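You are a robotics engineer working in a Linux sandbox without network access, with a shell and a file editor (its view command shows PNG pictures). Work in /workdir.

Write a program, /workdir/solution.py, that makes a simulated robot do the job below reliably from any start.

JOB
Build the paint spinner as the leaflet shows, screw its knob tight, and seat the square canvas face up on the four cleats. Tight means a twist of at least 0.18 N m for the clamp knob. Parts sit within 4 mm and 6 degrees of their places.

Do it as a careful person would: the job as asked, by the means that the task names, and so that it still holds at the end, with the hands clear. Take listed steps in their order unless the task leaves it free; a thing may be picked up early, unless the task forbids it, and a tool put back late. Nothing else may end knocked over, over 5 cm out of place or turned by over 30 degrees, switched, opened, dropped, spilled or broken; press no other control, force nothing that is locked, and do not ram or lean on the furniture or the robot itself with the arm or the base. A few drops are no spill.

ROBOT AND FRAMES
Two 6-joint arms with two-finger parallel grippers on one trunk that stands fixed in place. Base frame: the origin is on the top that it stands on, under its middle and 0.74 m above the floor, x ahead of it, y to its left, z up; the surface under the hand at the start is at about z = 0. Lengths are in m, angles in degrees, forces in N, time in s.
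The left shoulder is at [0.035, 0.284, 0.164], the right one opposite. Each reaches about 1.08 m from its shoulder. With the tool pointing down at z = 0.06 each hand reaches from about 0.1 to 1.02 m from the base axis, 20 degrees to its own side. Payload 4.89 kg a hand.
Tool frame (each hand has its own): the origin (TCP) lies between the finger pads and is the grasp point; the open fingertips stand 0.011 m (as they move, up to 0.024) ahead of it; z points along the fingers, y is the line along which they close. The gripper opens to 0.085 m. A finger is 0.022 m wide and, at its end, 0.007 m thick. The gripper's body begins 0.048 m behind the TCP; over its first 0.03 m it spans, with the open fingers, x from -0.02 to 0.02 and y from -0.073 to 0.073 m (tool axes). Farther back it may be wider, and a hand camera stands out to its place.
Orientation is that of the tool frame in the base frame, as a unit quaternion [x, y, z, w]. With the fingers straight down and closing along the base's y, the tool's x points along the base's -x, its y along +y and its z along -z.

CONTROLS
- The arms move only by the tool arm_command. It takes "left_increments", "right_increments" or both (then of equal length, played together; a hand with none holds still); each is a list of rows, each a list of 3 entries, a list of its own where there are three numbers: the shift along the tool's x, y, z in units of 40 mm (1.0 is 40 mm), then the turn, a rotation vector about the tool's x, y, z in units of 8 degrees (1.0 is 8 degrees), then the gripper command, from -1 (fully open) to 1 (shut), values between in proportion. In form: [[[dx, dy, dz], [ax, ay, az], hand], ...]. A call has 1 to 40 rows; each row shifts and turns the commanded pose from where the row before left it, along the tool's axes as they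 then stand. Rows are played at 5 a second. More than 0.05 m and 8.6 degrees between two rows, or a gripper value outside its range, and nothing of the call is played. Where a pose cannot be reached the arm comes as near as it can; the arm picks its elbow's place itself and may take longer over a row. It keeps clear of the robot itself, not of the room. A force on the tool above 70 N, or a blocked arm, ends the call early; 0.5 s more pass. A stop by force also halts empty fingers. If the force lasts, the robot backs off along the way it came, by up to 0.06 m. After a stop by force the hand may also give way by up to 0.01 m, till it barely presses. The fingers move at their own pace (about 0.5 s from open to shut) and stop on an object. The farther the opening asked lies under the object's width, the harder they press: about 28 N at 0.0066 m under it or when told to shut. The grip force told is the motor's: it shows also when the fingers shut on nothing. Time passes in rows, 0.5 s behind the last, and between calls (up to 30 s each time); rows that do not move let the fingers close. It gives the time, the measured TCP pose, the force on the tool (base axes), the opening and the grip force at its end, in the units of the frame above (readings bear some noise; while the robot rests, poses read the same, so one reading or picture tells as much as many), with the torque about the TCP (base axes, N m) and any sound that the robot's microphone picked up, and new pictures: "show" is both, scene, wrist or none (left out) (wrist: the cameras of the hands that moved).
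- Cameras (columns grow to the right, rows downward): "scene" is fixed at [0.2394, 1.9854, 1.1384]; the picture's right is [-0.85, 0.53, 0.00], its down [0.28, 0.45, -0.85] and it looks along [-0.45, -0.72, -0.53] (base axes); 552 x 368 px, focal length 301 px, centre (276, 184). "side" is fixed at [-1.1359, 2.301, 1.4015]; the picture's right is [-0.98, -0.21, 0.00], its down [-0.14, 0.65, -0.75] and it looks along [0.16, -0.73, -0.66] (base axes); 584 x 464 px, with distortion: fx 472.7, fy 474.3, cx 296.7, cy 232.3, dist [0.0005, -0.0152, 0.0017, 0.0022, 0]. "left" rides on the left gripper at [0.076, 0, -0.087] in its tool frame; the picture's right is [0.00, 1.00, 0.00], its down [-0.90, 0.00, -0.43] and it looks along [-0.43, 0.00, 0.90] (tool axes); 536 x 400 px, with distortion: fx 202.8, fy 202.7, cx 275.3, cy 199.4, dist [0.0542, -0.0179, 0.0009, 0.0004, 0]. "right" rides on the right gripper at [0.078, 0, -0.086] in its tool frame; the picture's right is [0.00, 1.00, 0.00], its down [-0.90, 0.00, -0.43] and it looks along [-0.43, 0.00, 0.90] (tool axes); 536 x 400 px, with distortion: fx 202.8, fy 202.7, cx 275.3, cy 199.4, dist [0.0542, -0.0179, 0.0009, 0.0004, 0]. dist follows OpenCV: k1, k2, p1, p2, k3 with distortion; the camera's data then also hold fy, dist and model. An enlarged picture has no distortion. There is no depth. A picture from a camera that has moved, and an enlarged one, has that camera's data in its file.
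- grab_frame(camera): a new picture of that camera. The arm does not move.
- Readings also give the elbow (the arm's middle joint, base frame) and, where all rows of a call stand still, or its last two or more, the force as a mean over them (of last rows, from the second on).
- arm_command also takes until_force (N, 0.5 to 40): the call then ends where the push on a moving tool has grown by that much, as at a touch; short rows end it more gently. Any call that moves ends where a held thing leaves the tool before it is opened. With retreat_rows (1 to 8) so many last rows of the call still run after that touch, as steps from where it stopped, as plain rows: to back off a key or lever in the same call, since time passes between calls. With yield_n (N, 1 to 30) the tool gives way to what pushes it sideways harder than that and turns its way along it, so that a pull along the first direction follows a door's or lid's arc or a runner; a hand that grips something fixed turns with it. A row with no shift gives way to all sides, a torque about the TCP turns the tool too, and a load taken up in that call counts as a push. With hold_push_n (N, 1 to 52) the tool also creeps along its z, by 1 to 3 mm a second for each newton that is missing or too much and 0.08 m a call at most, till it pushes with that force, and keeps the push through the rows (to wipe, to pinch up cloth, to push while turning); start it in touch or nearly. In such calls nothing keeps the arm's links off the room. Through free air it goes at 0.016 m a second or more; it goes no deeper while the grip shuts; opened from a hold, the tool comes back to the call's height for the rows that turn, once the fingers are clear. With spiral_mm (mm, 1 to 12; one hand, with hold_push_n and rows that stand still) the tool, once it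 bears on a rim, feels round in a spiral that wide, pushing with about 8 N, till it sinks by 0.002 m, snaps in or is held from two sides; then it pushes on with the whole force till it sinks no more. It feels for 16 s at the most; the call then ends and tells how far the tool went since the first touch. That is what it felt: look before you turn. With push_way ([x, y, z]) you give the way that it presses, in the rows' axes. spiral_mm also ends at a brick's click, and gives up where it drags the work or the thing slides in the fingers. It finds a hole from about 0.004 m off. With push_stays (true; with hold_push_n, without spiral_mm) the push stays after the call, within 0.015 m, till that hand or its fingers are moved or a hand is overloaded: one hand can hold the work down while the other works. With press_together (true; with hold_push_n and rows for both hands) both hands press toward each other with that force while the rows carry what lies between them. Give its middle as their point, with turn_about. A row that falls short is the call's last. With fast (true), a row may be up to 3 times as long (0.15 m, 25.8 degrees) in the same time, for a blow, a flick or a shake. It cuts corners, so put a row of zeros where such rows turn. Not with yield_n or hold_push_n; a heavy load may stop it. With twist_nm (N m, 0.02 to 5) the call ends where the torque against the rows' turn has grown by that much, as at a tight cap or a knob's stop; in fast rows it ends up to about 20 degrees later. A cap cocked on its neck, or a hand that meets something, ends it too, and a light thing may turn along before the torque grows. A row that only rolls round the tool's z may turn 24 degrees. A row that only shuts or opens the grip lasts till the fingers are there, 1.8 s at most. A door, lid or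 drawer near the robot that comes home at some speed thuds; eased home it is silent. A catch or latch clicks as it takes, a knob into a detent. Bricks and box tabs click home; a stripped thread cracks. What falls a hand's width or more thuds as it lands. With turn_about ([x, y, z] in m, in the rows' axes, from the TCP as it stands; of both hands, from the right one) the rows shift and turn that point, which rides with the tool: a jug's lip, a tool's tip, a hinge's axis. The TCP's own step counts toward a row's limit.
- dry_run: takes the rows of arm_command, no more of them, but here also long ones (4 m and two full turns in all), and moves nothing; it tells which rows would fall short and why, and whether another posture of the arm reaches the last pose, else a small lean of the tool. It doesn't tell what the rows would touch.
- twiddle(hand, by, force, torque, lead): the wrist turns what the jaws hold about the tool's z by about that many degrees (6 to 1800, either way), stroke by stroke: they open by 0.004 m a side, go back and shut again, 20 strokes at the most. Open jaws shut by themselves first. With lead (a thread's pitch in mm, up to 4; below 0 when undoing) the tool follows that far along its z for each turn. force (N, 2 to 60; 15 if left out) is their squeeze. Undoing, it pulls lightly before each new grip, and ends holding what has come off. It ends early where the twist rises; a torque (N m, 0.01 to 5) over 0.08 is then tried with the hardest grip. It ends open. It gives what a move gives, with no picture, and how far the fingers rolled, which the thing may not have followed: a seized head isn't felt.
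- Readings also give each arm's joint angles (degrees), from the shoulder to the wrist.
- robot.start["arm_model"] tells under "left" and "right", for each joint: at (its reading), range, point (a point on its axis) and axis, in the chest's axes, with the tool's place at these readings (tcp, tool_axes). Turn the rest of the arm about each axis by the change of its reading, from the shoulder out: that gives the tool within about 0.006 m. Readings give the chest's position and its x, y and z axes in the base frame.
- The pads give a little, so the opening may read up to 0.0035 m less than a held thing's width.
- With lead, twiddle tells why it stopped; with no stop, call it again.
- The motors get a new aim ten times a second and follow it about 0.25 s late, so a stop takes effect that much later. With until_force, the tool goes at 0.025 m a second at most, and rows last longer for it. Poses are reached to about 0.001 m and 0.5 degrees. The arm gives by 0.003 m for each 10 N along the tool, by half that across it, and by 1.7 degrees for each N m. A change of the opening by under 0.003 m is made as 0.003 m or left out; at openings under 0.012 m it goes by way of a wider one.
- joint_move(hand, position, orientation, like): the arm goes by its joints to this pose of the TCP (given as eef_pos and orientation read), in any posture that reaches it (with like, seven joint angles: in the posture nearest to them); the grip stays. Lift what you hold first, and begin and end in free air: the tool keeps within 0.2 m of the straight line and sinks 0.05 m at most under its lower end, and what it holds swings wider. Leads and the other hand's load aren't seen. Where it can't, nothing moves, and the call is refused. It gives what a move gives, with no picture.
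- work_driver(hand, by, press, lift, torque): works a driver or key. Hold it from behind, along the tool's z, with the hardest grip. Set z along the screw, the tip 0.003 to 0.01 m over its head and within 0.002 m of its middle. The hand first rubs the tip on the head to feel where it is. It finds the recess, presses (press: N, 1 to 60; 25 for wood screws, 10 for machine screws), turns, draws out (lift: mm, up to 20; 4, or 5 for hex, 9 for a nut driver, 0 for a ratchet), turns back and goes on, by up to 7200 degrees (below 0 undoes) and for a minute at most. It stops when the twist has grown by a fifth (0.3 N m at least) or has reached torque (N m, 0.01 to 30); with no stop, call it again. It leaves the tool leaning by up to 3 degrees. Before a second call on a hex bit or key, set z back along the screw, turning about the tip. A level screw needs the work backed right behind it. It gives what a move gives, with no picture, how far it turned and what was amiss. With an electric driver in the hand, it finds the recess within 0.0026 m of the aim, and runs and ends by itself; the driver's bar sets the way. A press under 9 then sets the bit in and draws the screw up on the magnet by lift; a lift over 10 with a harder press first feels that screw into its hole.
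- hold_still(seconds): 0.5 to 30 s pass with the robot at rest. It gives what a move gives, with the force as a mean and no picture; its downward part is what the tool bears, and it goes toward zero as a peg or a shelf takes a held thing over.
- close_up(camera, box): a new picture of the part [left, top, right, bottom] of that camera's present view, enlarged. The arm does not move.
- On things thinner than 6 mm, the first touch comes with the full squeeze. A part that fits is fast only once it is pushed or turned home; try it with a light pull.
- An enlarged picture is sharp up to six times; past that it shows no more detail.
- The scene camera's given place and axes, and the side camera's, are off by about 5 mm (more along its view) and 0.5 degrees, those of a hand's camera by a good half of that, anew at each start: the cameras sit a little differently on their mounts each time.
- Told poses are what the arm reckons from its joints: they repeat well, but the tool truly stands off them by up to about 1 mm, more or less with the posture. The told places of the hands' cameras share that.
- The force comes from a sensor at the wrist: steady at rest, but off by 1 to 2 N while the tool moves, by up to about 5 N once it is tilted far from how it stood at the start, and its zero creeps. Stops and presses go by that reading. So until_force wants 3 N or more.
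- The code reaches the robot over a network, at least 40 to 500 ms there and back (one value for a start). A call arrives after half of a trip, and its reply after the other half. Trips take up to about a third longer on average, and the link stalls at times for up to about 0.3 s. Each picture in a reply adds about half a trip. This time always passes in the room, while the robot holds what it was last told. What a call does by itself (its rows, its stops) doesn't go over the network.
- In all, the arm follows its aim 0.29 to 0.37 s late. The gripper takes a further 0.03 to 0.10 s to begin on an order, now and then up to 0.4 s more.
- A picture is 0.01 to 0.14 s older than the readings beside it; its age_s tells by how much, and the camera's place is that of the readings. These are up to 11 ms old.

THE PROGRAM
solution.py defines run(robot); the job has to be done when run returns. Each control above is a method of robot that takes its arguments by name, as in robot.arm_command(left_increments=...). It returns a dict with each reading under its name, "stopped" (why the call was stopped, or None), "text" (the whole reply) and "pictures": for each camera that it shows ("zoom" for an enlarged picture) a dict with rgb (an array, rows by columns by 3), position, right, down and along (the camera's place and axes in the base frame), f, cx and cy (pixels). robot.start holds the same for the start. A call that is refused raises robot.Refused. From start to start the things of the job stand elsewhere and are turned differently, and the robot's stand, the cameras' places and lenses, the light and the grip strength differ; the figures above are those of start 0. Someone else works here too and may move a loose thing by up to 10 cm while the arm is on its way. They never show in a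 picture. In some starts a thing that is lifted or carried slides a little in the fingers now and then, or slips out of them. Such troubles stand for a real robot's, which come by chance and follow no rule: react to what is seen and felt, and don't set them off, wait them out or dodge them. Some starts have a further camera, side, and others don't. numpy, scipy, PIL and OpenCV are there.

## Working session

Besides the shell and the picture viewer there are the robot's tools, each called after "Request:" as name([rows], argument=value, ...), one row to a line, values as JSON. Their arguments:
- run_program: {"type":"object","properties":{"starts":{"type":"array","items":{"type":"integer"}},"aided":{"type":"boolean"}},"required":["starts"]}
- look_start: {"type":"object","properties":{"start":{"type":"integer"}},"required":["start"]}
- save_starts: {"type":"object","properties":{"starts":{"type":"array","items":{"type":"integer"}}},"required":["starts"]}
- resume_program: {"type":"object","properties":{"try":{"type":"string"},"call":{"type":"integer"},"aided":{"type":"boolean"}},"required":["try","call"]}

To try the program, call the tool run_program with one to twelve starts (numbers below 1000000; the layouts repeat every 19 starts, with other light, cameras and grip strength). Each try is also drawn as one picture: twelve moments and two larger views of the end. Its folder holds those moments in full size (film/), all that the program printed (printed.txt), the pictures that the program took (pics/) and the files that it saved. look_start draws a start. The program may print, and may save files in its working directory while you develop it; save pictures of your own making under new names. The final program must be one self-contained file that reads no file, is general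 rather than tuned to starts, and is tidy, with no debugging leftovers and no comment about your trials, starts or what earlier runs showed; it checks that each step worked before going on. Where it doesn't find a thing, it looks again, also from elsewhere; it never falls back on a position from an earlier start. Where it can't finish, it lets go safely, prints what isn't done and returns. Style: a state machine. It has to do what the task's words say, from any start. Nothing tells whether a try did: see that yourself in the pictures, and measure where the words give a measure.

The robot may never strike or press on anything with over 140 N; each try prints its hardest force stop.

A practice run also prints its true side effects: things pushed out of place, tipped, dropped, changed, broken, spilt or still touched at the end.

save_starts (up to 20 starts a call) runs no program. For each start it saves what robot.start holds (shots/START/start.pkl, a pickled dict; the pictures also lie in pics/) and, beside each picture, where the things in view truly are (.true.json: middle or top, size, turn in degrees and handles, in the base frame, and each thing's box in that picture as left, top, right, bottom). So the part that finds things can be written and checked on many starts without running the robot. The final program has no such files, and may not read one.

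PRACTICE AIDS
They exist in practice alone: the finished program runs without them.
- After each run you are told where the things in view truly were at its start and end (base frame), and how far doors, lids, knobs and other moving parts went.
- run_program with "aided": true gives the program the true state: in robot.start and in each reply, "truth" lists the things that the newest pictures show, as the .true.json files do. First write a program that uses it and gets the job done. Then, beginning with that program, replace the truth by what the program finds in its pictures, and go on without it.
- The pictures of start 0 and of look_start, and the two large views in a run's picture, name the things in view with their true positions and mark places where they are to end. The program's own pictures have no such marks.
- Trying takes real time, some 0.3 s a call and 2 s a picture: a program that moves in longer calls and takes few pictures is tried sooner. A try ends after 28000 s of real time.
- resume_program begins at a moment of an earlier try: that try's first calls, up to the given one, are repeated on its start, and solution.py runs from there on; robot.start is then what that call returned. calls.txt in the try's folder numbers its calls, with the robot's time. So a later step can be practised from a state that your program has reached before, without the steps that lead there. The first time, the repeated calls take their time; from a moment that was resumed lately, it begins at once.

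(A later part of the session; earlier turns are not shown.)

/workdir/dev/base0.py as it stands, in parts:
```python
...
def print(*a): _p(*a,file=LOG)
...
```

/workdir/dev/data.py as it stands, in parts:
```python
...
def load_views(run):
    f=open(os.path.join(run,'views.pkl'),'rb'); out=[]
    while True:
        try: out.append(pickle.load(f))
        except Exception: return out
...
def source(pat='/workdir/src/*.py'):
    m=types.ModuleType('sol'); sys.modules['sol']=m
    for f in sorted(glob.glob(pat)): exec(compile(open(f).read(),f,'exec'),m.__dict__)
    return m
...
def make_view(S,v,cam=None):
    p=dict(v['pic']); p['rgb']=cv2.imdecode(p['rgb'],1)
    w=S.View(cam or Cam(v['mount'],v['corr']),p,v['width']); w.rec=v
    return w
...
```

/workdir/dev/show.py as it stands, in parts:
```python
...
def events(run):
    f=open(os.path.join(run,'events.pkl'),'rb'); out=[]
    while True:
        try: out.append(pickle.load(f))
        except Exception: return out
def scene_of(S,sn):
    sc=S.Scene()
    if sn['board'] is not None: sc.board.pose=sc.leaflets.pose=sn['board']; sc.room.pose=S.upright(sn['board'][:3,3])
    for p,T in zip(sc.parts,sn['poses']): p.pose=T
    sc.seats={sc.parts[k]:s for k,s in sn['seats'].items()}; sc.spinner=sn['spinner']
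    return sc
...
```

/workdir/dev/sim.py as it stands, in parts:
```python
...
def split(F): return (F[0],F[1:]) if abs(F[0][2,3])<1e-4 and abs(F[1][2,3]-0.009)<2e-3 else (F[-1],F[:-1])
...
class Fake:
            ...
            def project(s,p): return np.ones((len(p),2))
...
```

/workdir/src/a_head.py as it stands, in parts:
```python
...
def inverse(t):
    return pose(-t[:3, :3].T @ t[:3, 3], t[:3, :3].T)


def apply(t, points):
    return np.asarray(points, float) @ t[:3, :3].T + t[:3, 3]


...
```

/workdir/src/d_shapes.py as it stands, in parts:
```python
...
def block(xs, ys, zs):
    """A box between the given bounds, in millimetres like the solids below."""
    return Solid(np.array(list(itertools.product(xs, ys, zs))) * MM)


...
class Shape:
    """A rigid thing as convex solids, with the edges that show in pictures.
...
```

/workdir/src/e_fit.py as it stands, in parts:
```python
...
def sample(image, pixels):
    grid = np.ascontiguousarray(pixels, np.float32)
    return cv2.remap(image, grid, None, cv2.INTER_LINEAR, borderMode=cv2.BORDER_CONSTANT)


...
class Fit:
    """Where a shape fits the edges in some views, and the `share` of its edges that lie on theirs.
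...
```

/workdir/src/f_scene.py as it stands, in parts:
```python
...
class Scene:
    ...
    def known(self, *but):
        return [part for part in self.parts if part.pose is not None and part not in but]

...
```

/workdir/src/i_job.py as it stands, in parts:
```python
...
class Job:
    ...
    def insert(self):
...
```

```bash
cd /workdir && cat src/f_scene.py
```

```text
# ------------------------------------------------------------------------------------ finding things

RINGS, ARMS = (BEARING, WASHER, KNOB), (LOWER_ARM, UPPER_ARM)
WHEELS = (BEARING, KNOB)            # thick enough to come to rest on their rims
LIKELY = 0.38                       # the least merit of a sighting
PLAN_CELL = 1.25 * MM
STRAY_CANVAS = (                    # its orientation and the height of its middle: flat, and else on an edge
    [(turn((0, 0, yaw)), height) for yaw in range(0, 90, 6) for height in (0.025, 0.11)],
    [(turn((0, 0, yaw)) @ turn((tilt, 0, 0)), 0.015 + 0.07 * np.sin(np.radians(tilt)))
     for yaw in range(0, 360, 10) for tilt in (25, 45, 68, 90)])


def level_grid(xs, ys, cell, z):
    x, y = np.meshgrid(np.arange(*xs, cell), np.arange(*ys, cell))
    return np.dstack([x, y, np.full_like(x, z)])


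def ground_plan(view):
    """The places of a level grid at the height of small parts, and how the view's edges run there."""
    rows, columns = view.rgb.shape[:2]
    seen = view.on_level([(0, 0), (columns, 0), (0, rows), (columns, rows)], 0.018)
    low, high = np.maximum(seen.min(0), view.eye - 0.4), np.minimum(seen.max(0), view.eye + 0.4)
    grid = level_grid((low[0], high[0]), (low[1], high[1]), PLAN_CELL, 0.018)
    level = cv2.remap(view.rgb, np.float32(view.project(grid)), None, cv2.INTER_LINEAR, borderMode=cv2.BORDER_REPLICATE)
    return grid, edge_directions(*contrast(level, 1.0))


def peaks(grid, score, least):
    """The places at which the score is highest, the best first."""
    highest = (score == cv2.dilate(score, np.ones((21, 21)))) & (score > least)
    return grid[highest][np.argsort(-score[highest])]


def ring_hints(view):
    """Places where a disc of about the size of the bearing, washer and knob has a hole."""
    grid, runs = ground_plan(view)
    u, v = np.meshgrid(*[np.arange(-18, 19)] * 2)
    score = 1.0
    for radius, spread in ((16.3, 1.8), (5.5, 2.2)):
        band = np.exp(-((np.hypot(u, v) * PLAN_CELL / MM - radius) / spread) ** 2)
        kernel = band / band.sum() * np.exp(2j * np.arctan2(v, u))
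        match = cv2.filter2D(runs[..., 0], -1, kernel.real) + cv2.filter2D(runs[..., 1], -1, kernel.imag)
        score = score * np.maximum(match, 0) ** (2 / 3 if radius > 10 else 1 / 3)
    return [(place, 0.0) for place in peaks(grid, score, 0.2)[:6]]


def specks(view):
    """Places where anything of about that size stands out from the ground."""
    grid, runs = ground_plan(view)
    within, around = (cv2.GaussianBlur(np.linalg.norm(runs, axis=2), (0, 0), spread) for spread in (7, 16))
    return peaks(grid, within - 1.3 * around, 0.04)


def blob_hints(view, shape, mask):
    """Places and headings of the patches of a mask that are big enough to be this shape."""
    count, labels, stats, _ = cv2.connectedComponentsWithStats(cv2.morphologyEx(mask, cv2.MORPH_OPEN, np.ones((3, 3))))
    hints = []
    for label in np.flatnonzero(stats[1:, cv2.CC_STAT_AREA] > 60) + 1:
        places = view.on_level(np.argwhere(labels == label)[:, ::-1], 0.03 if shape.height > 0.03 else 0.018)
        area = len(places) * view.pixel_size(places.mean(0)) ** 2
        if 0.2 < area / min(4 * shape.radius * shape.height, 2.5 * shape.radius ** 2):
            middle, sides, angle = cv2.minAreaRect(np.float32(places[:, :2]))
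            hints.append((np.r_[middle, places[0, 2]], angle + 90 * (sides[0] < sides[1])))
    return hints


def bright_strips(view):
    """A mask of what is white, narrow, and brighter than what lies beside it."""
    blue = cv2.GaussianBlur(np.float32(view.rgb[..., 2]), (0, 0), 1)
    size = int(0.045 / view.pixel_size(view.on_level(view.centre, 0)))
    strips = (blue > 1.17 * cv2.morphologyEx(blue, cv2.MORPH_OPEN, np.ones((size, size)))) & (view.hsv[..., 2] > 0.6)
    return strips * view.mask("white")


def around(tilt, spins=(0,), step=10):
    """Orientations that lean by this much to every side, each with these turns about its own axis."""
    return [turn((0, 0, a)) @ turn((0, tilt, 0)) @ turn((0, 0, b)) for a in range(0, 360, step) for b in spins]


def ways_to_lie(shape, yaw, uneven, astray):
    """Lists of the orientations in which a part can rest, the likeliest list first."""
    def along(*rolls):
        return [turn((0, 0, yaw + d)) @ turn((roll, 0, 0)) for roll in rolls for d in np.arange(-3, 3.1, 0.75)]

    standing = [turn((0, 0, a)) for a in np.arange(0, shape.symmetry or 1, 7.5)]
    if shape is CLEAT:
        return [standing + around(80), around(139) + (around(62) + around(98)) * uneven]
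    if shape is HUB:
        return [standing, around(60, (0, 30, 60)), around(90, (0, 30, 60)) + around(140, (0, 45))]
    if shape in ARMS:
        return [along(0), along(-90, 90)]
    if shape is CANVAS:
        return [along(90)]
    leaning, upside_down = around(16, step=45) + around(27, step=30), around(180, step=360)
    return ([standing] + [leaning] * (uneven and shape is not FOOT)
            + [around(90, step=15) + upside_down * (shape is KNOB)] * (astray and shape in WHEELS))


def slid_along(view, shape, place, screens):
    """The likeliest poses along an arm's own line, where its row of holes fits in more than one way."""
    slid = [place @ pose((slide * MM, 0, 0)) for slide in range(-114, 115, 6)]
    return search(view, shape, sorted(slid, key=lambda other: norm(other - place)), 0.004, screens, keep=4)


def edge_up(place):
    """Of the four poses that the square canvas may be given, the one whose y points up most."""
    return max(quarter_turns(place), key=lambda turned: turned[2, 1])


def right_way_round(views, shape, place, screens):
    """The pose of the canvas or the knob, turned over if what marks its back shows on the other side."""
    def back_shows(side):
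        slants = {view: angle_between(view.eye - side[:3, 3], -side[:3, 2]) for view in views
                  if view.inside(view.project(side[:3, 3]))}
        facing = [view for view in sorted(slants, key=slants.get)[:2] if slants[view] < 78]
        return Fit(facing, BACKS[shape], side, (0.001, 0.001, 0.001, 0, 0, 0), screens).share if facing else 0.3

    return max(place, turned_over(shape, place), key=back_shows)


class Scene:
    """What is known of the things on the table."""

    def __init__(self):
        self.board, self.leaflets, self.room = (Thing(shape) for shape in (BOARD, LEAFLETS, ROOM))
        self.mast = Thing(MAST, np.eye(4))
        self.parts = [Thing(shape) for shape in (FOOT, BEARING, HUB, LOWER_ARM, UPPER_ARM, WASHER, KNOB,
                                                 CLEAT, CLEAT, CLEAT, CLEAT, CANVAS)]
        self.foot, self.bearing, self.hub, self.lower, self.upper, self.washer, self.knob = self.parts[:7]
        self.cleats, self.canvas = self.parts[7:11], self.parts[11]
        self.spinner = None         # under the middle of the foot, with x along the lower arm
        self.lost = False           # whether the spinner has to be looked for anew
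        self.astray = set()         # the shapes of parts that have gone missing, and may lie any way up
        self.strays = []            # cleats seen on the table while the canvas hides which ones are built in
        self.parks = {}             # for each arm, the postures in which it can wait
        self.balks = []             # postures that the robot would not take, each with that of the other arm
        self.seats = {self.foot: np.eye(4)}     # the parts that are built in, with their poses in the spinner

    @property
    def top(self):
        """The middle of the spinner at the height of its cleats."""
        return self.spinner[:3, 3] + 0.1 * UP

    @property
    def covered(self):
        """Whether the canvas is over the spinner."""
        return self.canvas.pose is not None and norm((self.canvas.pose - self.spinner)[:2, 3]) < 0.035

    @property
    def buried(self):
        """Whether the canvas lies on the spinner without being seated."""
        canvas = self.canvas
        return (canvas in self.known(*self.seats) and (is_face_up(canvas.pose) or is_face_down(canvas.pose))
                and canvas.corners[:, 2].max() > 0.075 and norm(canvas.middle - self.top) < 0.2)

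    def find_board(self, views):
        grid = level_grid((0.0, 0.8), (-0.8, 0.8), 2.5 * MM, BOARD_SIZE[2])
        wood = np.uint8(sum(sample(view.mask("wood"), view.project(grid)) for view in views) > 0)
        wood = cv2.morphologyEx(wood, cv2.MORPH_CLOSE, np.ones((3, 3)))
        wood = cv2.morphologyEx(wood, cv2.MORPH_OPEN, np.ones((9, 9)))
        best = (0, None)
        for yaw in np.arange(-20, 20.1, 1.0):
            outline = apply(upright((0, 0, 0), yaw), BOARD.solids[0].corners)[:, :2] / (2.5 * MM) + 200
            kernel = cv2.fillConvexPoly(np.zeros((401, 401), np.float32), cv2.convexHull(np.int32(outline.round())), 1)
            cover = cv2.filter2D(np.float32(wood), -1, kernel / kernel.sum(), borderType=cv2.BORDER_CONSTANT)
            if cover.max() > best[0]:
                best = cover.max(), upright(grid[cover > cover.max() - 0.002].mean(0) * (1, 1, 0), yaw)
        if best[0] < 0.6:
            raise Trouble("the board was not found")
        fit = Fit(views, BOARD, best[1], (0.02, 0.02, 0, 0, 0, 3), reach=12 * MM)
        self.board.pose = self.leaflets.pose = fit.pose
        self.room.pose = upright(fit.pose[:3, 3])

    def off_board(self, points):
        """How far each point lies outside the board's outline; it is negative inside."""
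        return (np.abs(apply(inverse(self.board.pose), points)[..., :2]) - BOARD_SIZE[:2] / 2).max(-1)

    def off_foot(self, points):
        """How far each point lies outside the foot's rim; it is negative inside."""
        middle = (np.inf, 0) if self.foot.pose is None else self.foot.pose[:2, 3]
        return np.linalg.norm(points[..., :2] - middle, axis=-1) - 0.0675

    def resting(self, shape, rotation, middle):
        """The pose of a part with its middle over this point, let down onto the table, the board or the foot."""
        place = pose(middle - rotation @ shape.middle, rotation)
        corners = apply(place, shape.corners)
        ground = BOARD_SIZE[2] * (self.off_board(corners) < 0)
        if shape is not FOOT:
            ground += np.interp(self.off_foot(corners), (-0.0375, 0), (0.019, 0.007), right=0)
        if shape is WASHER and norm((apply(self.board.pose, WASHER_STAND) - middle)[:2]) < 0.012:
            ground = WASHER_STAND[2]
        return shifted(place, UP * (ground - corners[:, 2]).max())

    def seen_resting(self, view, shape, rotation, point):
        """The resting pose in which a part's middle shows where this point does."""
        height = apply(self.resting(shape, rotation, point), shape.middle)[2]
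        return self.resting(shape, rotation, view.on_level(view.project(point), height))

    def is_uneven(self, point, things):
        """Whether a part that lies here may lean on the board's edge, the foot, a peg or one of these things."""
        props = min(thing.distance([(*point[:2], 0.018)])[0] for thing in (Thing(PEGS, self.board.pose), *things))
        return bool(min(abs(self.off_board(point)), self.off_foot(point), props) < 0.022)

    def is_over_table(self, point):
        return self.room.distance([(*point[:2], -0.04)])[0] < 0

    def open_to_view(self, view, point, screens, margin=-2 * MM):
        """Whether the point lies over the table, well within the view, and behind nothing."""
        return (view.inside(view.project(point), 12) and self.is_over_table(point)
                and not any(screen.hides([point], view.eye, margin)[0] for screen in screens)
                and not self.leaflets.hides([view.on_level(view.project(point), 0.0)], view.eye)[0])

    def examine(self, view, shape, place, yaw, reach, screens=()):
        """How well the shape, resting near this place, explains the view, and its pose there."""
        def fitted(guess):
            loose = 1.0 if tilt_of(guess) > 1 and shape is not CANVAS else 0.1
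            fit = Fit([view], shape, guess, (0.003, 0.003, 0.002 * loose, 4 * loose, 4 * loose, 6), screens)
            mirrors_the_ground = shape is BEARING and tilt_of(guess) > 45
            return fit.share if mirrors_the_ground else merit(view, shape, fit, screens), fit.pose

        def likeliest(rotations):
            guesses = [self.seen_resting(view, shape, rotation, place) for rotation in rotations]
            return max(map(fitted, search(view, shape, guesses, reach, screens, keep=3)), key=first)

        best, doubt, astray = (0.0, None), 0.55 if shape in ARMS else 0.92, shape in self.astray
        for rank, rotations in enumerate(ways_to_lie(shape, yaw, self.is_uneven(place, screens), astray)):
            if best[0] > (0.9 if shape in RINGS else 0.62):
                break
            value, found = likeliest(rotations)
            if shape in ARMS:
                value, found = max((value, found), *map(fitted, slid_along(view, shape, found, screens)), key=first)
            if shape is KNOB and astray:
                found = likeliest([right_way_round([view], shape, found, screens)[:3, :3]])[1]
            best = max(best, (doubt ** rank * value, found), key=first)
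        return best

    def sightings(self, view, shape):
        """The merits and poses of whatever looks like this shape in a wide view."""
        if shape in RINGS:
            hints = view.rings
        else:
            hints = blob_hints(view, shape, bright_strips(view) if shape is LOWER_ARM else view.mask(shape.colour))
        screens = [part for part in self.known() if part is self.canvas or part in self.seats]
        reach = 0.006 if shape in RINGS else 0.6 * shape.radius
        found = [self.examine(view, shape, place, yaw, reach, screens) for place, yaw in hints
                 if self.open_to_view(view, place, screens)]
        return [sighting for sighting in found if sighting[0] > LIKELY]

    def find_canvas(self, views):
        """Looks for the canvas in its rack, and failing that wherever it may have fallen."""
        guess, best = self.board.pose @ RACK, (0.6, None)
        for view in views:
            if view.inside(view.project(apply(guess, CANVAS.middle))):
                fit = Fit([view], CANVAS, search(view, CANVAS, [guess], 0.04)[0], (0.003, 0.003, 0.001, 1, 2, 2))
                best = max(best, (merit(view, CANVAS, fit), fit.pose), key=first)
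        self.canvas.pose = self.find_stray_canvas(views) if best[1] is None else best[1]

    def could_hold_canvas(self, place):
        """Whether a canvas so placed is over the table, outside the leaflets, and borne by table or spinner."""
        canvas = Thing(CANVAS, place)
        borne = canvas.corners[:, 2].min() < 0.035 or self.off_foot(canvas.middle) < 0.16
        return borne and self.is_over_table(canvas.middle) and self.leaflets.distance([canvas.middle])[0] > 0

    def find_stray_canvas(self, views):
        """The pose of the canvas lying, leaning or standing anywhere on the table, or None."""
        screens, leeway, best = self.known(self.canvas), (0.01, 0.01, 0.02, 8, 8, 5), (0.5, None)
        for ways in STRAY_CANVAS:
            found = []
            for view, column, row in itertools.product(views, (0.15, 0.38, 0.62, 0.85), (0.2, 0.5, 0.8)):
                pixel = np.array([column, row]) * view.rgb.shape[1::-1]
                guesses = [pose(view.on_level(pixel, height) - way @ CANVAS.middle, way) for way, height in ways]
                for guess in search(view, CANVAS, guesses, 0.07, screens, keep=2):
                    fit = Fit([view], CANVAS, guess, leeway, screens, reach=9 * MM)
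                    if self.could_hold_canvas(fit.pose):
                        found.append((merit(view, CANVAS, fit, screens), fit.pose))
            for value, place in sorted(found, key=first)[-8:]:
                seeing = [view for view in views if view.inside(view.project(apply(place, CANVAS.corners))).any()]
                if seeing:
                    fit = Fit(seeing, CANVAS, place, leeway, screens, reach=6 * MM)
                    best = max(best, (min(fit.share, value), fit.pose), key=first)
            if best[0] > 0.65:
                break
        return None if best[1] is None else edge_up(right_way_round(views, CANVAS, best[1], screens))

    def find_on_rim(self, views, shape):
        """The pose in which several views show a ring on its rim, clear of all that is known, or None."""
        screens, found, best = self.known() + [self.mast, Thing(PEGS, self.board.pose)], [], (0.47, None)
        leeway = (0.003, 0.003, 0.001, 1, 1, 10)
        for view in views:
            for place in specks(view):
                if self.open_to_view(view, place, screens, 0.006):
                    guesses = [self.seen_resting(view, shape, rotation, place) for rotation in around(90, step=20)]
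                    fit = Fit([view], shape, search(view, shape, guesses, 0.009)[0], leeway)
                    found.append((fit.share, fit.pose))
        for _, place in sorted(found, key=first)[-40:]:
            middle = apply(place, shape.middle)
            seeing = [view for view in views if self.open_to_view(view, middle, screens + [view.fingers], 0.01)]
            if len(seeing) > 1:
                fit = Fit(seeing, shape, place, leeway, reach=3 * MM)
                best = max(best, (fit.share, fit.pose), key=first)
        return best[1]

    def find_stray_cleat(self, views):
        """The pose in which several views show a further cleat, whatever it has come to rest on, or None."""
        def gap(points):
            return min(screen.distance(points).min() for screen in screens)

        screens, best, masks = self.known(), (0.5, None), {view: view.mask("red") for view in views}
        for view, cleat in itertools.product(views, set(screens).intersection(self.cleats)):
            masks[view] &= 1 - silhouette(view, cleat)
        reds = {view: cv2.GaussianBlur(np.float32(mask), (0, 0), 12) for view, mask in masks.items()}
        rotations = [np.eye(3)] + [rotation for tilt in (40, 60, 80, 100, 139) for rotation in around(tilt)]
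        for view in views:
            for place, _ in blob_hints(view, CLEAT, masks[view]):
                ray = np.array([view.on_level(view.project(place), z) for z in np.arange(0.01, 0.15, 0.003)])
                votes = np.vstack([sample(red, other.project(ray)[None]) for other, red in reds.items()])
                level = votes.sum(0).argmax()
                middle, seeing = ray[level], list(itertools.compress(views, votes[:, level] > 0.25))
                if len(seeing) > 1 and gap([middle]) > 0.004:
                    guesses = [pose(middle - rotation @ CLEAT.middle, rotation) for rotation in rotations]
                    for guess in search(view, CLEAT, guesses, 0.006, screens, keep=4):
                        fit = Fit(seeing, CLEAT, guess, (0.004, 0.004, 0.004, 8, 8, 8), screens, reach=4 * MM)
                        if gap(apply(fit.pose, CLEAT.corners)) > -0.005:
                            best = max(best, (fit.share, fit.pose), key=first)
        return best[1]

    def find(self, views, wanted):
        """Gives the wanted parts the poses at which the views show them best, or None."""
        for part in wanted:
            part.pose = None
        if self.canvas in wanted:
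            self.find_canvas(views)
        ranked = []
        for shape in {part.shape for part in wanted} - {CANVAS}:
            found = [(value, Thing(shape, place)) for view in views for value, place in self.sightings(view, shape)]
            for value, thing in found:
                agreeing = [v for v, other in found if other is not thing and norm(other.middle - thing.middle) < 0.012]
                ranked.append((value + 0.5 * max(agreeing + [0.7 * value]), thing))
        for value, thing in sorted(ranked, key=lambda pair: -pair[0]):
            others = self.known() + [Thing(BUSHES, self.board.pose)]
            taken = any(other.distance([thing.middle])[0] < 0.004 for other in others)
            waiting = [part for part in wanted if part.shape is thing.shape and part.pose is None]
            if waiting and not taken and (thing.shape not in RINGS or value > 0.9):
                waiting[0].pose = thing.pose

    def take_stock(self, views, held):
        """Looks for the spinner, if it is lost, and for all loose parts; tells whether all were found."""
        if self.lost:
            for part in self.seats:
                part.pose = None
            self.find(views, [self.foot])
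            self.lost = self.foot.pose is None
            if not self.lost:
                self.spinner = upright(self.foot.pose[:3, 3], yaw_of(self.spinner))
            self.place_spinner(self.spinner)
        self.find(views, [part for part in self.parts if part not in self.seats and part not in held])
        for part in self.parts:
            if part.pose is None and part.shape in self.astray.intersection(WHEELS):
                part.pose = self.find_on_rim(views, part.shape)
            elif part.pose is None and part.shape in self.astray & {CLEAT}:
                part.pose = self.find_stray_cleat(views)
        self.strays = [Thing(CLEAT, place) for view in views if self.buried for _, place in self.sightings(view, CLEAT)]
        return len(self.known()) == len(self.parts) and not self.lost

    def spare_places(self, part, attitude, choice=1):
        """Poses in which the part, in this attitude, can be laid down at so many of the board's freest spots."""
        spots = apply(self.board.pose, level_grid((-0.11, 0.06), (-0.34, 0.35), 0.02, 0.03).reshape(-1, 3))
        skins = [apply(thing.pose, thing.shape.skin) for thing in self.known(part) + self.strays]
        others = np.vstack([apply(self.board.pose, PEGS.corners)] + skins)[:, :2]
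        room = np.minimum(cdist(spots[:, :2], others).min(1), 0.12)
        spots = spots[np.argsort(0.1 * np.hypot(spots[:, 0] - 0.33, spots[:, 1]) - room)[:3 * choice:3]]
        places = [self.resting(part.shape, turn((0, 0, yaw)) @ attitude, spot)
                  for spot in spots for yaw in range(0, 360, 20)]
        return [place for place in places if cdist(apply(place, part.shape.skin)[:, :2], others).min() > 0.01]

    def known(self, *but):
        return [part for part in self.parts if part.pose is not None and part not in but]

    def obstacles(self, *but):
        fixtures = (self.room, self.mast, self.board, self.leaflets)
        return [thing for thing in fixtures if thing.pose is not None] + self.known(*but)

    def freest_yaw(self):
        """How to turn the cross so that it hangs least over the parts that are still to be fetched."""
        def crowding(yaw, parts):
            ends = np.array([self.spinner[:3, 3] + r * heading(yaw) for r in (-0.12, -0.08, 0.08, 0.12)])
            gaps = [cdist(ends[:, :2], apply(part.pose, part.shape.skin)[:, :2]).min() for part in parts]
            return sum(np.exp(-gap / 0.025) for gap in gaps)

        def cost(yaw):
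            return (abs(wrap(yaw - 45, 90)) / 2000 + crowding(yaw, self.known(*earlier))
                    + crowding(yaw + 90, self.known(self.upper, *earlier)))

        earlier = (self.hub, self.lower, *self.seats)
        return min(range(0, 180, 5), key=cost)

    def build_in(self, part, seat):
        self.seats[part], part.pose = seat, self.spinner @ seat

    def place_spinner(self, place):
        self.spinner = place
        for part, seat in self.seats.items():
            part.pose = place @ seat
```

```bash
cd /workdir && export OMP_NUM_THREADS=1 OPENBLAS_NUM_THREADS=1 && cat dev/t_flip.py && cat dev/show.py | head -50 && python3 dev/show.py 110_189:64,65,76,77,79,81 3x480
```

```text
import sys; sys.path.insert(0,'/workdir/dev')
from show import *
S=source(); out=[]
for d in sum((sorted(glob.glob('/workdir/runs/%s_start*'%r)) for r in sys.argv[1:]),[]):
    E=[e for e in events(d) if e['kind'] in('inspect','gauge') and e['part'] in(3,4) and e['result'] is not False and e['result']!='EXC']; R=load_views(d)
    for e in E:
        sc=scene_of(S,e['after']); p=sc.parts[e['part']]; v=make_view(S,R[e['v0']]); scr=sc.known(p)
        a,b=(S.Fit([v],p.shape,T,(.002,.002,.0002,.4,.4,1),scr).share for T in(p.pose,S.turned_over(p.shape,p.pose)))
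        out.append((round(a-b,3),p.name,e['kind'],d.split('/')[-1],e['v0'],round(a,2),round(b,2)))
for n in('lower arm','upper arm'):
    for k in('inspect','gauge'):
        o=sorted(x for x in out if x[1:3]==(n,k)); print(n,k,len(o),np.percentile([x[0] for x in o],[5,50,95]),[x[:1]+x[3:] for x in o[:4]])
"""python3 dev/show.py RUN kinds|v1,v2 [cols width] -> /tmp/m.png with fitted outlines"""
import sys; sys.path.insert(0,'/workdir/dev')
from data import *
def events(run):
    f=open(os.path.join(run,'events.pkl'),'rb'); out=[]
    while True:
        try: out.append(pickle.load(f))
        except Exception: return out
def scene_of(S,sn):
    sc=S.Scene()
    if sn['board'] is not None: sc.board.pose=sc.leaflets.pose=sn['board']; sc.room.pose=S.upright(sn['board'][:3,3])
    for p,T in zip(sc.parts,sn['poses']): p.pose=T
    sc.seats={sc.parts[k]:s for k,s in sn['seats'].items()}; sc.spinner=sn['spinner']
    return sc
def rundir(r): return glob.glob('/workdir/runs/%03d_start%s'%(int(r.split('_')[0]),r.split('_')[1]))[0]
if __name__=='__main__':
    S=source(); ims=[]; cols,w=4,400
    for a in sys.argv[1:]:
        if ':' not in a: cols,w=map(int,a.split('x')); continue
        run,sel=a.split(':'); sel=sel.split(','); R=load_views(rundir(run))
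        for e in events(rundir(run)):
            if 'v0' not in e or e['kind']=='sweep' and 'sweep' not in sel and not any(x.isdigit() for x in sel): continue
            for i in range(e['v0'],e['v1']) or [e['v1']-1]:
                if e['kind'] in sel or str(i) in sel:
                    v=make_view(S,R[i]); im=bgr(v); sc=scene_of(S,e['after']); s0=scene_of(S,e['before'])
                    P=[sc.parts.index(p) for p in sc.seats] if e['kind']=='locate' else [e['part']] if e['part'] is not None else []
                    for k in P:
                        if sc.parts[k].pose is not None: draw_outline(S,im,v,sc.parts[k].shape,sc.parts[k].pose)
                        elif s0.parts[k].pose is not None: draw_outline(S,im,v,sc.parts[k].shape,s0.parts[k].pose,(255,0,255))
                    ims.append(label(im,'%s v%d %s %.2f'%(run,i,e['kind'],e['share'])))
    cv2.imwrite('/tmp/m.png',mont(ims,cols,w))
```

View /tmp/m.png

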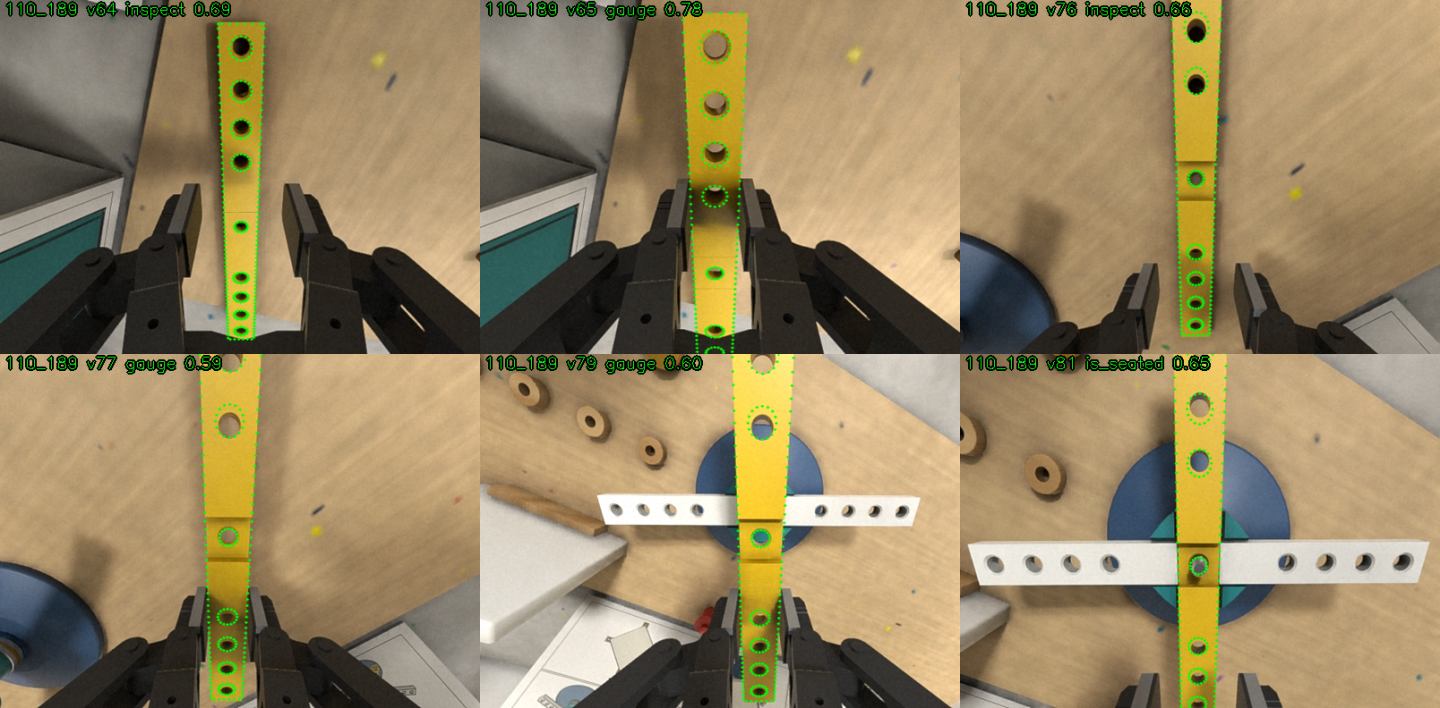

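```bash
cd /workdir && export OMP_NUM_THREADS=1 OPENBLAS_NUM_THREADS=1 && cat > dev/t_flip2.py <<'EOF'
import sys; sys.path.insert(0,'/workdir/dev')
from show import *
S=source(); out=[]
SINK=S.Shape("sinks",bulk=[S.block((-122,122),(-11,11),(0,10))],rings=[(s*x,5.6,12) for s in(-1,1) for x in S.ARM_HOLES])
PLAIN=S.Shape("plain",bulk=[S.block((-122,122),(-11,11),(0,10))],rings=[(s*x,4.25,12) for s in(-1,1) for x in S.ARM_HOLES])
NOTCH=S.Shape("notch",bulk=[S.block((-122,-11.5),(-11,11),(0,12)),S.block((11.5,122),(-11,11),(0,12))],lines=4*[((x,-9,z),(x,9,z)) for x in(-11.5,11.5) for z in(6,12)])
FLOOR=S.Shape("notch",bulk=[S.block((-122,-11.5),(-11,11),(0,12)),S.block((11.5,122),(-11,11),(0,12))],lines=8*[((x,-9,z),(x,9,z)) for x in(-11.5,11.5) for z in(6,)])
def wall(v,T):
    side=-np.sign(S.apply(S.inverse(T),v.eye)[0])
    g=v.rgb.astype(np.float32).sum(2)
    f=lambda P: S.sample(g,v.project(S.apply(T,np.array(P)*S.MM))[None]).mean()
    w=f([(side*11.5,y,z) for y in(-8,-6,6,8) for z in(7.5,9,10.5)])
    t=f([(side*x,y,12) for y in(-8,-6,6,8) for x in(14,16,18)])
    return w/t
for d in sum((sorted(glob.glob('/workdir/runs/%s_start*'%r)) for r in sys.argv[1:]),[]):
    E=[e for e in events(d) if e['kind'] in('inspect','gauge') and e['part'] in(3,4) and e['result'] is not False and e['result']!='EXC']; R=load_views(d)
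    for e in E:
        sc=scene_of(S,e['after']); p=sc.parts[e['part']]; v=make_view(S,R[e['v0']]); scr=sc.known(p)
        sh=[S.Fit([v],m,p.pose,(.001,.0005,.0002,.2,.2,.3),scr,reach=0).share for m in(SINK,PLAIN,NOTCH,FLOOR)]
        out.append((p.name,e['kind'],d.split('/')[-1],e['v0'],np.round(sh+[wall(v,p.pose)],2)))
for n in('lower arm','upper arm'):
    for k in('inspect','gauge'):
        o=[x for x in out if x[:2]==(n,k)]; fl=[x for x in o if x[2]=='110_start189' and x[3]>70 and n=='upper arm']; o=[x for x in o if not any(x is y for y in fl)]
        print(n,k,len(o)); print(np.percentile([x[4] for x in o],[0,5,50,95,100],axis=0).round(2))
        for x in fl: print(' flipped',x[2:])
EOF
time python3 dev/t_flip2.py 105 109 110
```

```text
lower arm inspect 42
[[0.29 0.8  0.65 0.25 0.35]
 [0.31 0.82 0.66 0.76 0.38]
 [0.38 0.92 0.9  1.   0.54]
 [0.44 0.98 0.99 1.   0.66]
 [0.46 0.98 1.   1.   0.68]]
lower arm gauge 75
[[0.32 0.56 0.33 0.   0.36]
 [0.35 0.7  0.56 0.56 0.39]
 [0.53 0.85 0.84 0.99 0.7 ]
 [0.67 0.93 0.99 1.   0.88]
 [0.74 0.95 0.99 1.   0.97]]
upper arm inspect 40
[[0.36 0.84 0.   0.   0.98]
 [0.39 0.85 0.09 0.   0.99]
 [0.54 0.93 0.28 0.06 1.02]
 [0.64 0.96 0.42 0.94 1.06]
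 [0.66 0.97 0.45 0.99 1.07]]
 flipped ('110_start189', 76, array([0.32, 0.95, 0.38, 1.  , 0.73]))
upper arm gauge 74
[[0.4  0.7  0.07 0.   0.95]
 [0.46 0.77 0.13 0.   1.  ]
 [0.64 0.89 0.34 0.06 1.05]
 [0.75 0.93 0.64 0.77 1.24]
 [0.78 0.94 0.7  0.91 1.32]]
 flipped ('110_start189', 77, array([0.34, 0.91, 0.43, 1.  , 0.79]))
 flipped ('110_start189', 79, array([0.35, 0.93, 0.33, 0.99, 0.8 ]))
real	0m11.446s
user	0m10.627s
sys	0m0.650s
```

```bash
cd /workdir && export OMP_NUM_THREADS=1 OPENBLAS_NUM_THREADS=1 && cat src/c_cam.py | sed -n 1,139p && cat tools/ed.py && cat dev/resume.py && cat dev/x_go.py
```

```text
# ----------------------------------------------------------------------------------------- cameras

ANY_HUE = (-60, 300)
COLOURS = {                         # ranges of hue, saturation and value
    "red": ((-20, 18), (0.47, 1), (0.1, 1)), "teal": ((135, 196), (0.2, 1), (0.08, 1)),
    "blue": ((198, 228), (0.16, 0.7), (0.1, 0.65)), "yellow": ((39, 62), (0.6, 1), (0.3, 1)),
    "wood": ((24, 43), (0.29, 0.6), (0.2, 1)), "brass": ((33, 65), (0.27, 1), (0.12, 1)),
    "white": (ANY_HUE, (0, 0.28), (0.4, 1)), "grey": (ANY_HUE, (0, 0.3), (0.2, 1)),
    "black": (ANY_HUE, (0, 0.36), (0, 0.58))}
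BACKDROPS = np.log([(1.048, 0.911), (1.202, 0.707)])    # red and blue against green, of the table and of the board


def contrast(rgb, blur):
    """How brightness and colour change across and down a picture, in units of its own grain."""
    tones = cv2.GaussianBlur(np.log(np.float32(rgb) + 12), (0, 0), blur)
    tones = cv2.transform(tones, blur * np.array([[0.3, 0.4, 0.3], [1, -1, 0], [0.4, 0.4, -0.8]]))
    across, down = (cv2.Scharr(tones, -1, dx, 1 - dx) / 12.8 for dx in (1, 0))
    grain = float(1.5 * np.sqrt(np.percentile((across[::3, ::3] ** 2 + down[::3, ::3] ** 2).sum(2), 35)) + 0.02)
    return across / grain, down / grain


def edge_directions(across, down):
    """Cosine and sine of twice each edge's direction; they fade where there is no edge."""
    doubled = np.dstack([(across ** 2 - down ** 2).sum(2), 2 * (across * down).sum(2)])
    return doubled / ((across ** 2 + down ** 2).sum(2, keepdims=True) + 12)


def told_pose(picture):
    axes = np.column_stack([picture["right"], picture["down"], picture["along"]])
    return pose(picture["position"], Rotation.from_matrix(axes).as_matrix())


class View:
    """An enlarged, undistorted picture of a hand camera, with the hand's state when it was taken."""

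    def __init__(self, camera, picture, opening, load=()):
        self.camera = camera
        self.rgb = np.ascontiguousarray(picture["rgb"], np.uint8)
        self.focal, self.centre = picture["f"], np.array([picture["cx"], picture["cy"]]) - 0.5
        self.told = told_pose(picture)
        self.tool = self.told @ inverse(camera.mount)
        self.fingers = fingers_at(self.tool, opening - 1.5 * MM)
        self.load = list(load)
        self._slopes = {}

    @property
    def pose(self):
        return self.told @ self.camera.correction

    @property
    def eye(self):
        return self.pose[:3, 3]

    def project(self, points):
        local = apply(inverse(self.pose), points)
        return self.centre + self.focal * local[..., :2] / np.maximum(local[..., 2:], 1e-4)

    def on_level(self, pixels, z):
        """Where the rays through these pixels meet the level plane at height z."""
        flat = (np.asarray(pixels, float) - self.centre) / self.focal
        rays = np.concatenate([flat, np.ones_like(flat[..., :1])], -1) @ self.pose[:3, :3].T
        return self.eye + rays * (z - self.eye[2]) / np.minimum(rays[..., 2:], -1e-3)

    def inside(self, pixels, border=2):
        size = np.array(self.rgb.shape[1::-1])
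        return np.all((pixels > border) & (pixels < size - 1 - border), axis=-1)

    def pixel_size(self, point):
        return max(apply(inverse(self.pose), point)[2], 0.03) / self.focal

    def slopes(self, blur):
        level = int(np.clip(round(2 * np.log2(blur)), 0, 5))
        if level not in self._slopes:
            self._slopes[level] = contrast(self.rgb, 2 ** (level / 2))
        return self._slopes[level]

    def hsv(self):
        balanced = np.float32(np.minimum(self.rgb * self.camera.gains / 255, 1))
        hsv = cv2.cvtColor(cv2.GaussianBlur(balanced, (0, 0), 0.9), cv2.COLOR_RGB2HSV)
        hsv[..., 0] = (hsv[..., 0] + 60) % 360 - 60
        return hsv

    def rings(self):
        return ring_hints(self)

    def mask(self, colour):
        low, high = np.float32(COLOURS[colour]).T
        return cv2.inRange(self.hsv, low, high) // 255


class Camera:
    """A hand camera; `correction` is how it truly sits on its mount, and `gains` undo its colour cast."""

    def __init__(self, arm, picture):
        self.arm = arm
        self.mount = inverse(arm.tool) @ told_pose(picture)
        self.correction, self.gains = np.eye(4), np.ones(3)
        self.size = np.array(picture["rgb"].shape[1::-1])
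        self.focal, self.centre = picture["f"], np.array([picture["cx"], picture["cy"]])
        self.radial = np.asarray(picture.get("dist", (0, 0)))[:2]

    def balance(self, views):
        """Sets the gains so that the table and the board show in their own colours in its wide views."""
        casts = np.array(list(itertools.product(np.linspace(-0.2, 0.2, 41), repeat=2)))
        support = np.ones((len(BACKDROPS), len(casts)))
        for view in views:
            if view.camera is self:
                levels = np.log(cv2.blur(view.rgb, (8, 8))[::12, ::12].reshape(-1, 3) + 0.5)
                tints = levels[:, ::2] - levels[:, 1:2]
                support += [np.exp(-(cdist(casts + backdrop, tints) / 0.03) ** 2).sum(1) for backdrop in BACKDROPS]
        odds = np.sqrt(support).sum(0) * np.exp(-(casts ** 2).sum(1) / 0.2)
        self.gains = np.insert(np.exp(-casts[odds.argmax()]), 1, 1)

    def _enlarge(self, middle, share):
        half = self.size * np.clip(share, 1 / 6, 0.98) / 2
        middle = np.clip(middle, half, self.size - half)
        box = [int(round(v)) for v in (*(middle - half), *(middle + half))]
        arm = self.arm
        picture = arm.rig.call("close_up", camera=arm.name, box=box)["pictures"]["zoom"]
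        return View(self, picture, arm.width, [Thing(arm.load.shape, arm.load.pose)] if arm.load else ())

    def look_at(self, points, margin=0.008):
        """A view that just takes in these points and a margin around them."""
        local = apply(inverse(self.arm.tool @ self.mount @ self.correction), np.atleast_2d(points))
        depth = np.maximum(local[:, 2:], 0.03)
        flat = local[:, :2] / depth
        r2 = np.minimum((flat ** 2).sum(1, keepdims=True), 2.5)
        pixels = self.centre + self.focal * flat * (1 + self.radial[0] * r2 + self.radial[1] * r2 ** 2)
        pad = self.focal * margin / depth
        low, high = np.clip((pixels - pad).min(0), 0, self.size), np.clip((pixels + pad).max(0), 0, self.size)
        return self._enlarge((low + high) / 2, ((high - low) / self.size).max())

    def look_wide(self):
        """A view of the widest stretch that the fingers leave free."""
        return self._enlarge(np.array([self.centre[0], 0]), 0.58)

def sub(f,a,b,n=1):
    f='/workdir/'+f; s=open(f).read(); assert s.count(a)>=1,(f,a); assert n==0 or s.count(a)==1,('many',f,a); open(f,'w').write(s.replace(a,b))
def between(f,a,z,b):
    """replace from a up to (not including) z"""
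    f='/workdir/'+f; s=open(f).read(); assert s.count(a)==1,(f,a,s.count(a)); i=s.index(a); j=s.index(z,i+1) if z else len(s); open(f,'w').write(s[:i]+b+s[j:])
import glob, os
def _all(f):
    f=open(f,'rb'); out=[]
    while True:
        try: out.append(pickle.load(f))
        except Exception: return out
def restore(robot,run,call,kind=None):
    d='/workdir/runs/'+run
    class R0: start=pickle.load(open(d+'/start.pkl' if os.path.exists(d+'/start.pkl') else '/workdir/shots/%s/start.pkl'%run.split('start')[1],'rb'))
    job=Job(R0); job.rig.robot=robot; job.rig.call('hold_still',seconds=0.5); NC[0]=call+1
    e=[e for e in _all(d+'/events.pkl') if e.get('call')==call and kind in(None,e['kind'])][0]; sn=e['before']; sc=job.scene
    sc.board.pose=sc.leaflets.pose=sn['board']; sc.room.pose=upright(sn['board'][:3,3])
    for p,T in zip(sc.parts,sn['poses']): p.pose=T
    sc.seats={sc.parts[k]:next((t.seat for t in LEAFLET if t.shape is sc.parts[k].shape and np.allclose(t.seat,s)),s) for k,s in sn['seats'].items()}; sc.spinner=sn['spinner']
    V=_all(d+'/views.pkl')
    for a in job.rig.arms:
        s=sn['arms'][a.name]; a.camera.gains=s.get('gains',np.ones(3)); s['width']=a.width if s['width'] is None else s['width']; a.aim=a.tool if s['aim'] is None else s['aim']; a.grip=s['grip']; a.load=s['load'] and sc.parts[s['load']]; a.opening=0 if a.load else s['width']
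        a.camera.correction=sn['arms'][a.name].get('corr',([np.eye(4)]+[v['corr'] for v in V if v['hand']==a.name])[-1])
        if a.load: job.arm,job.part=a,a.load
    job.uncalibrated=[]; job.done={LEAFLET[k] for k in e['done']}; job.origin=e['origin']; job.grasp_plan=Grasp(None,0,0); job.pilot.choose_parks(job.rig.arms)
    return job
def run(robot):
    job=restore(robot,RUN,CALL); job.in_doubt=STATE is State.AUDIT; job.start=lambda: STATE; job.run()
```

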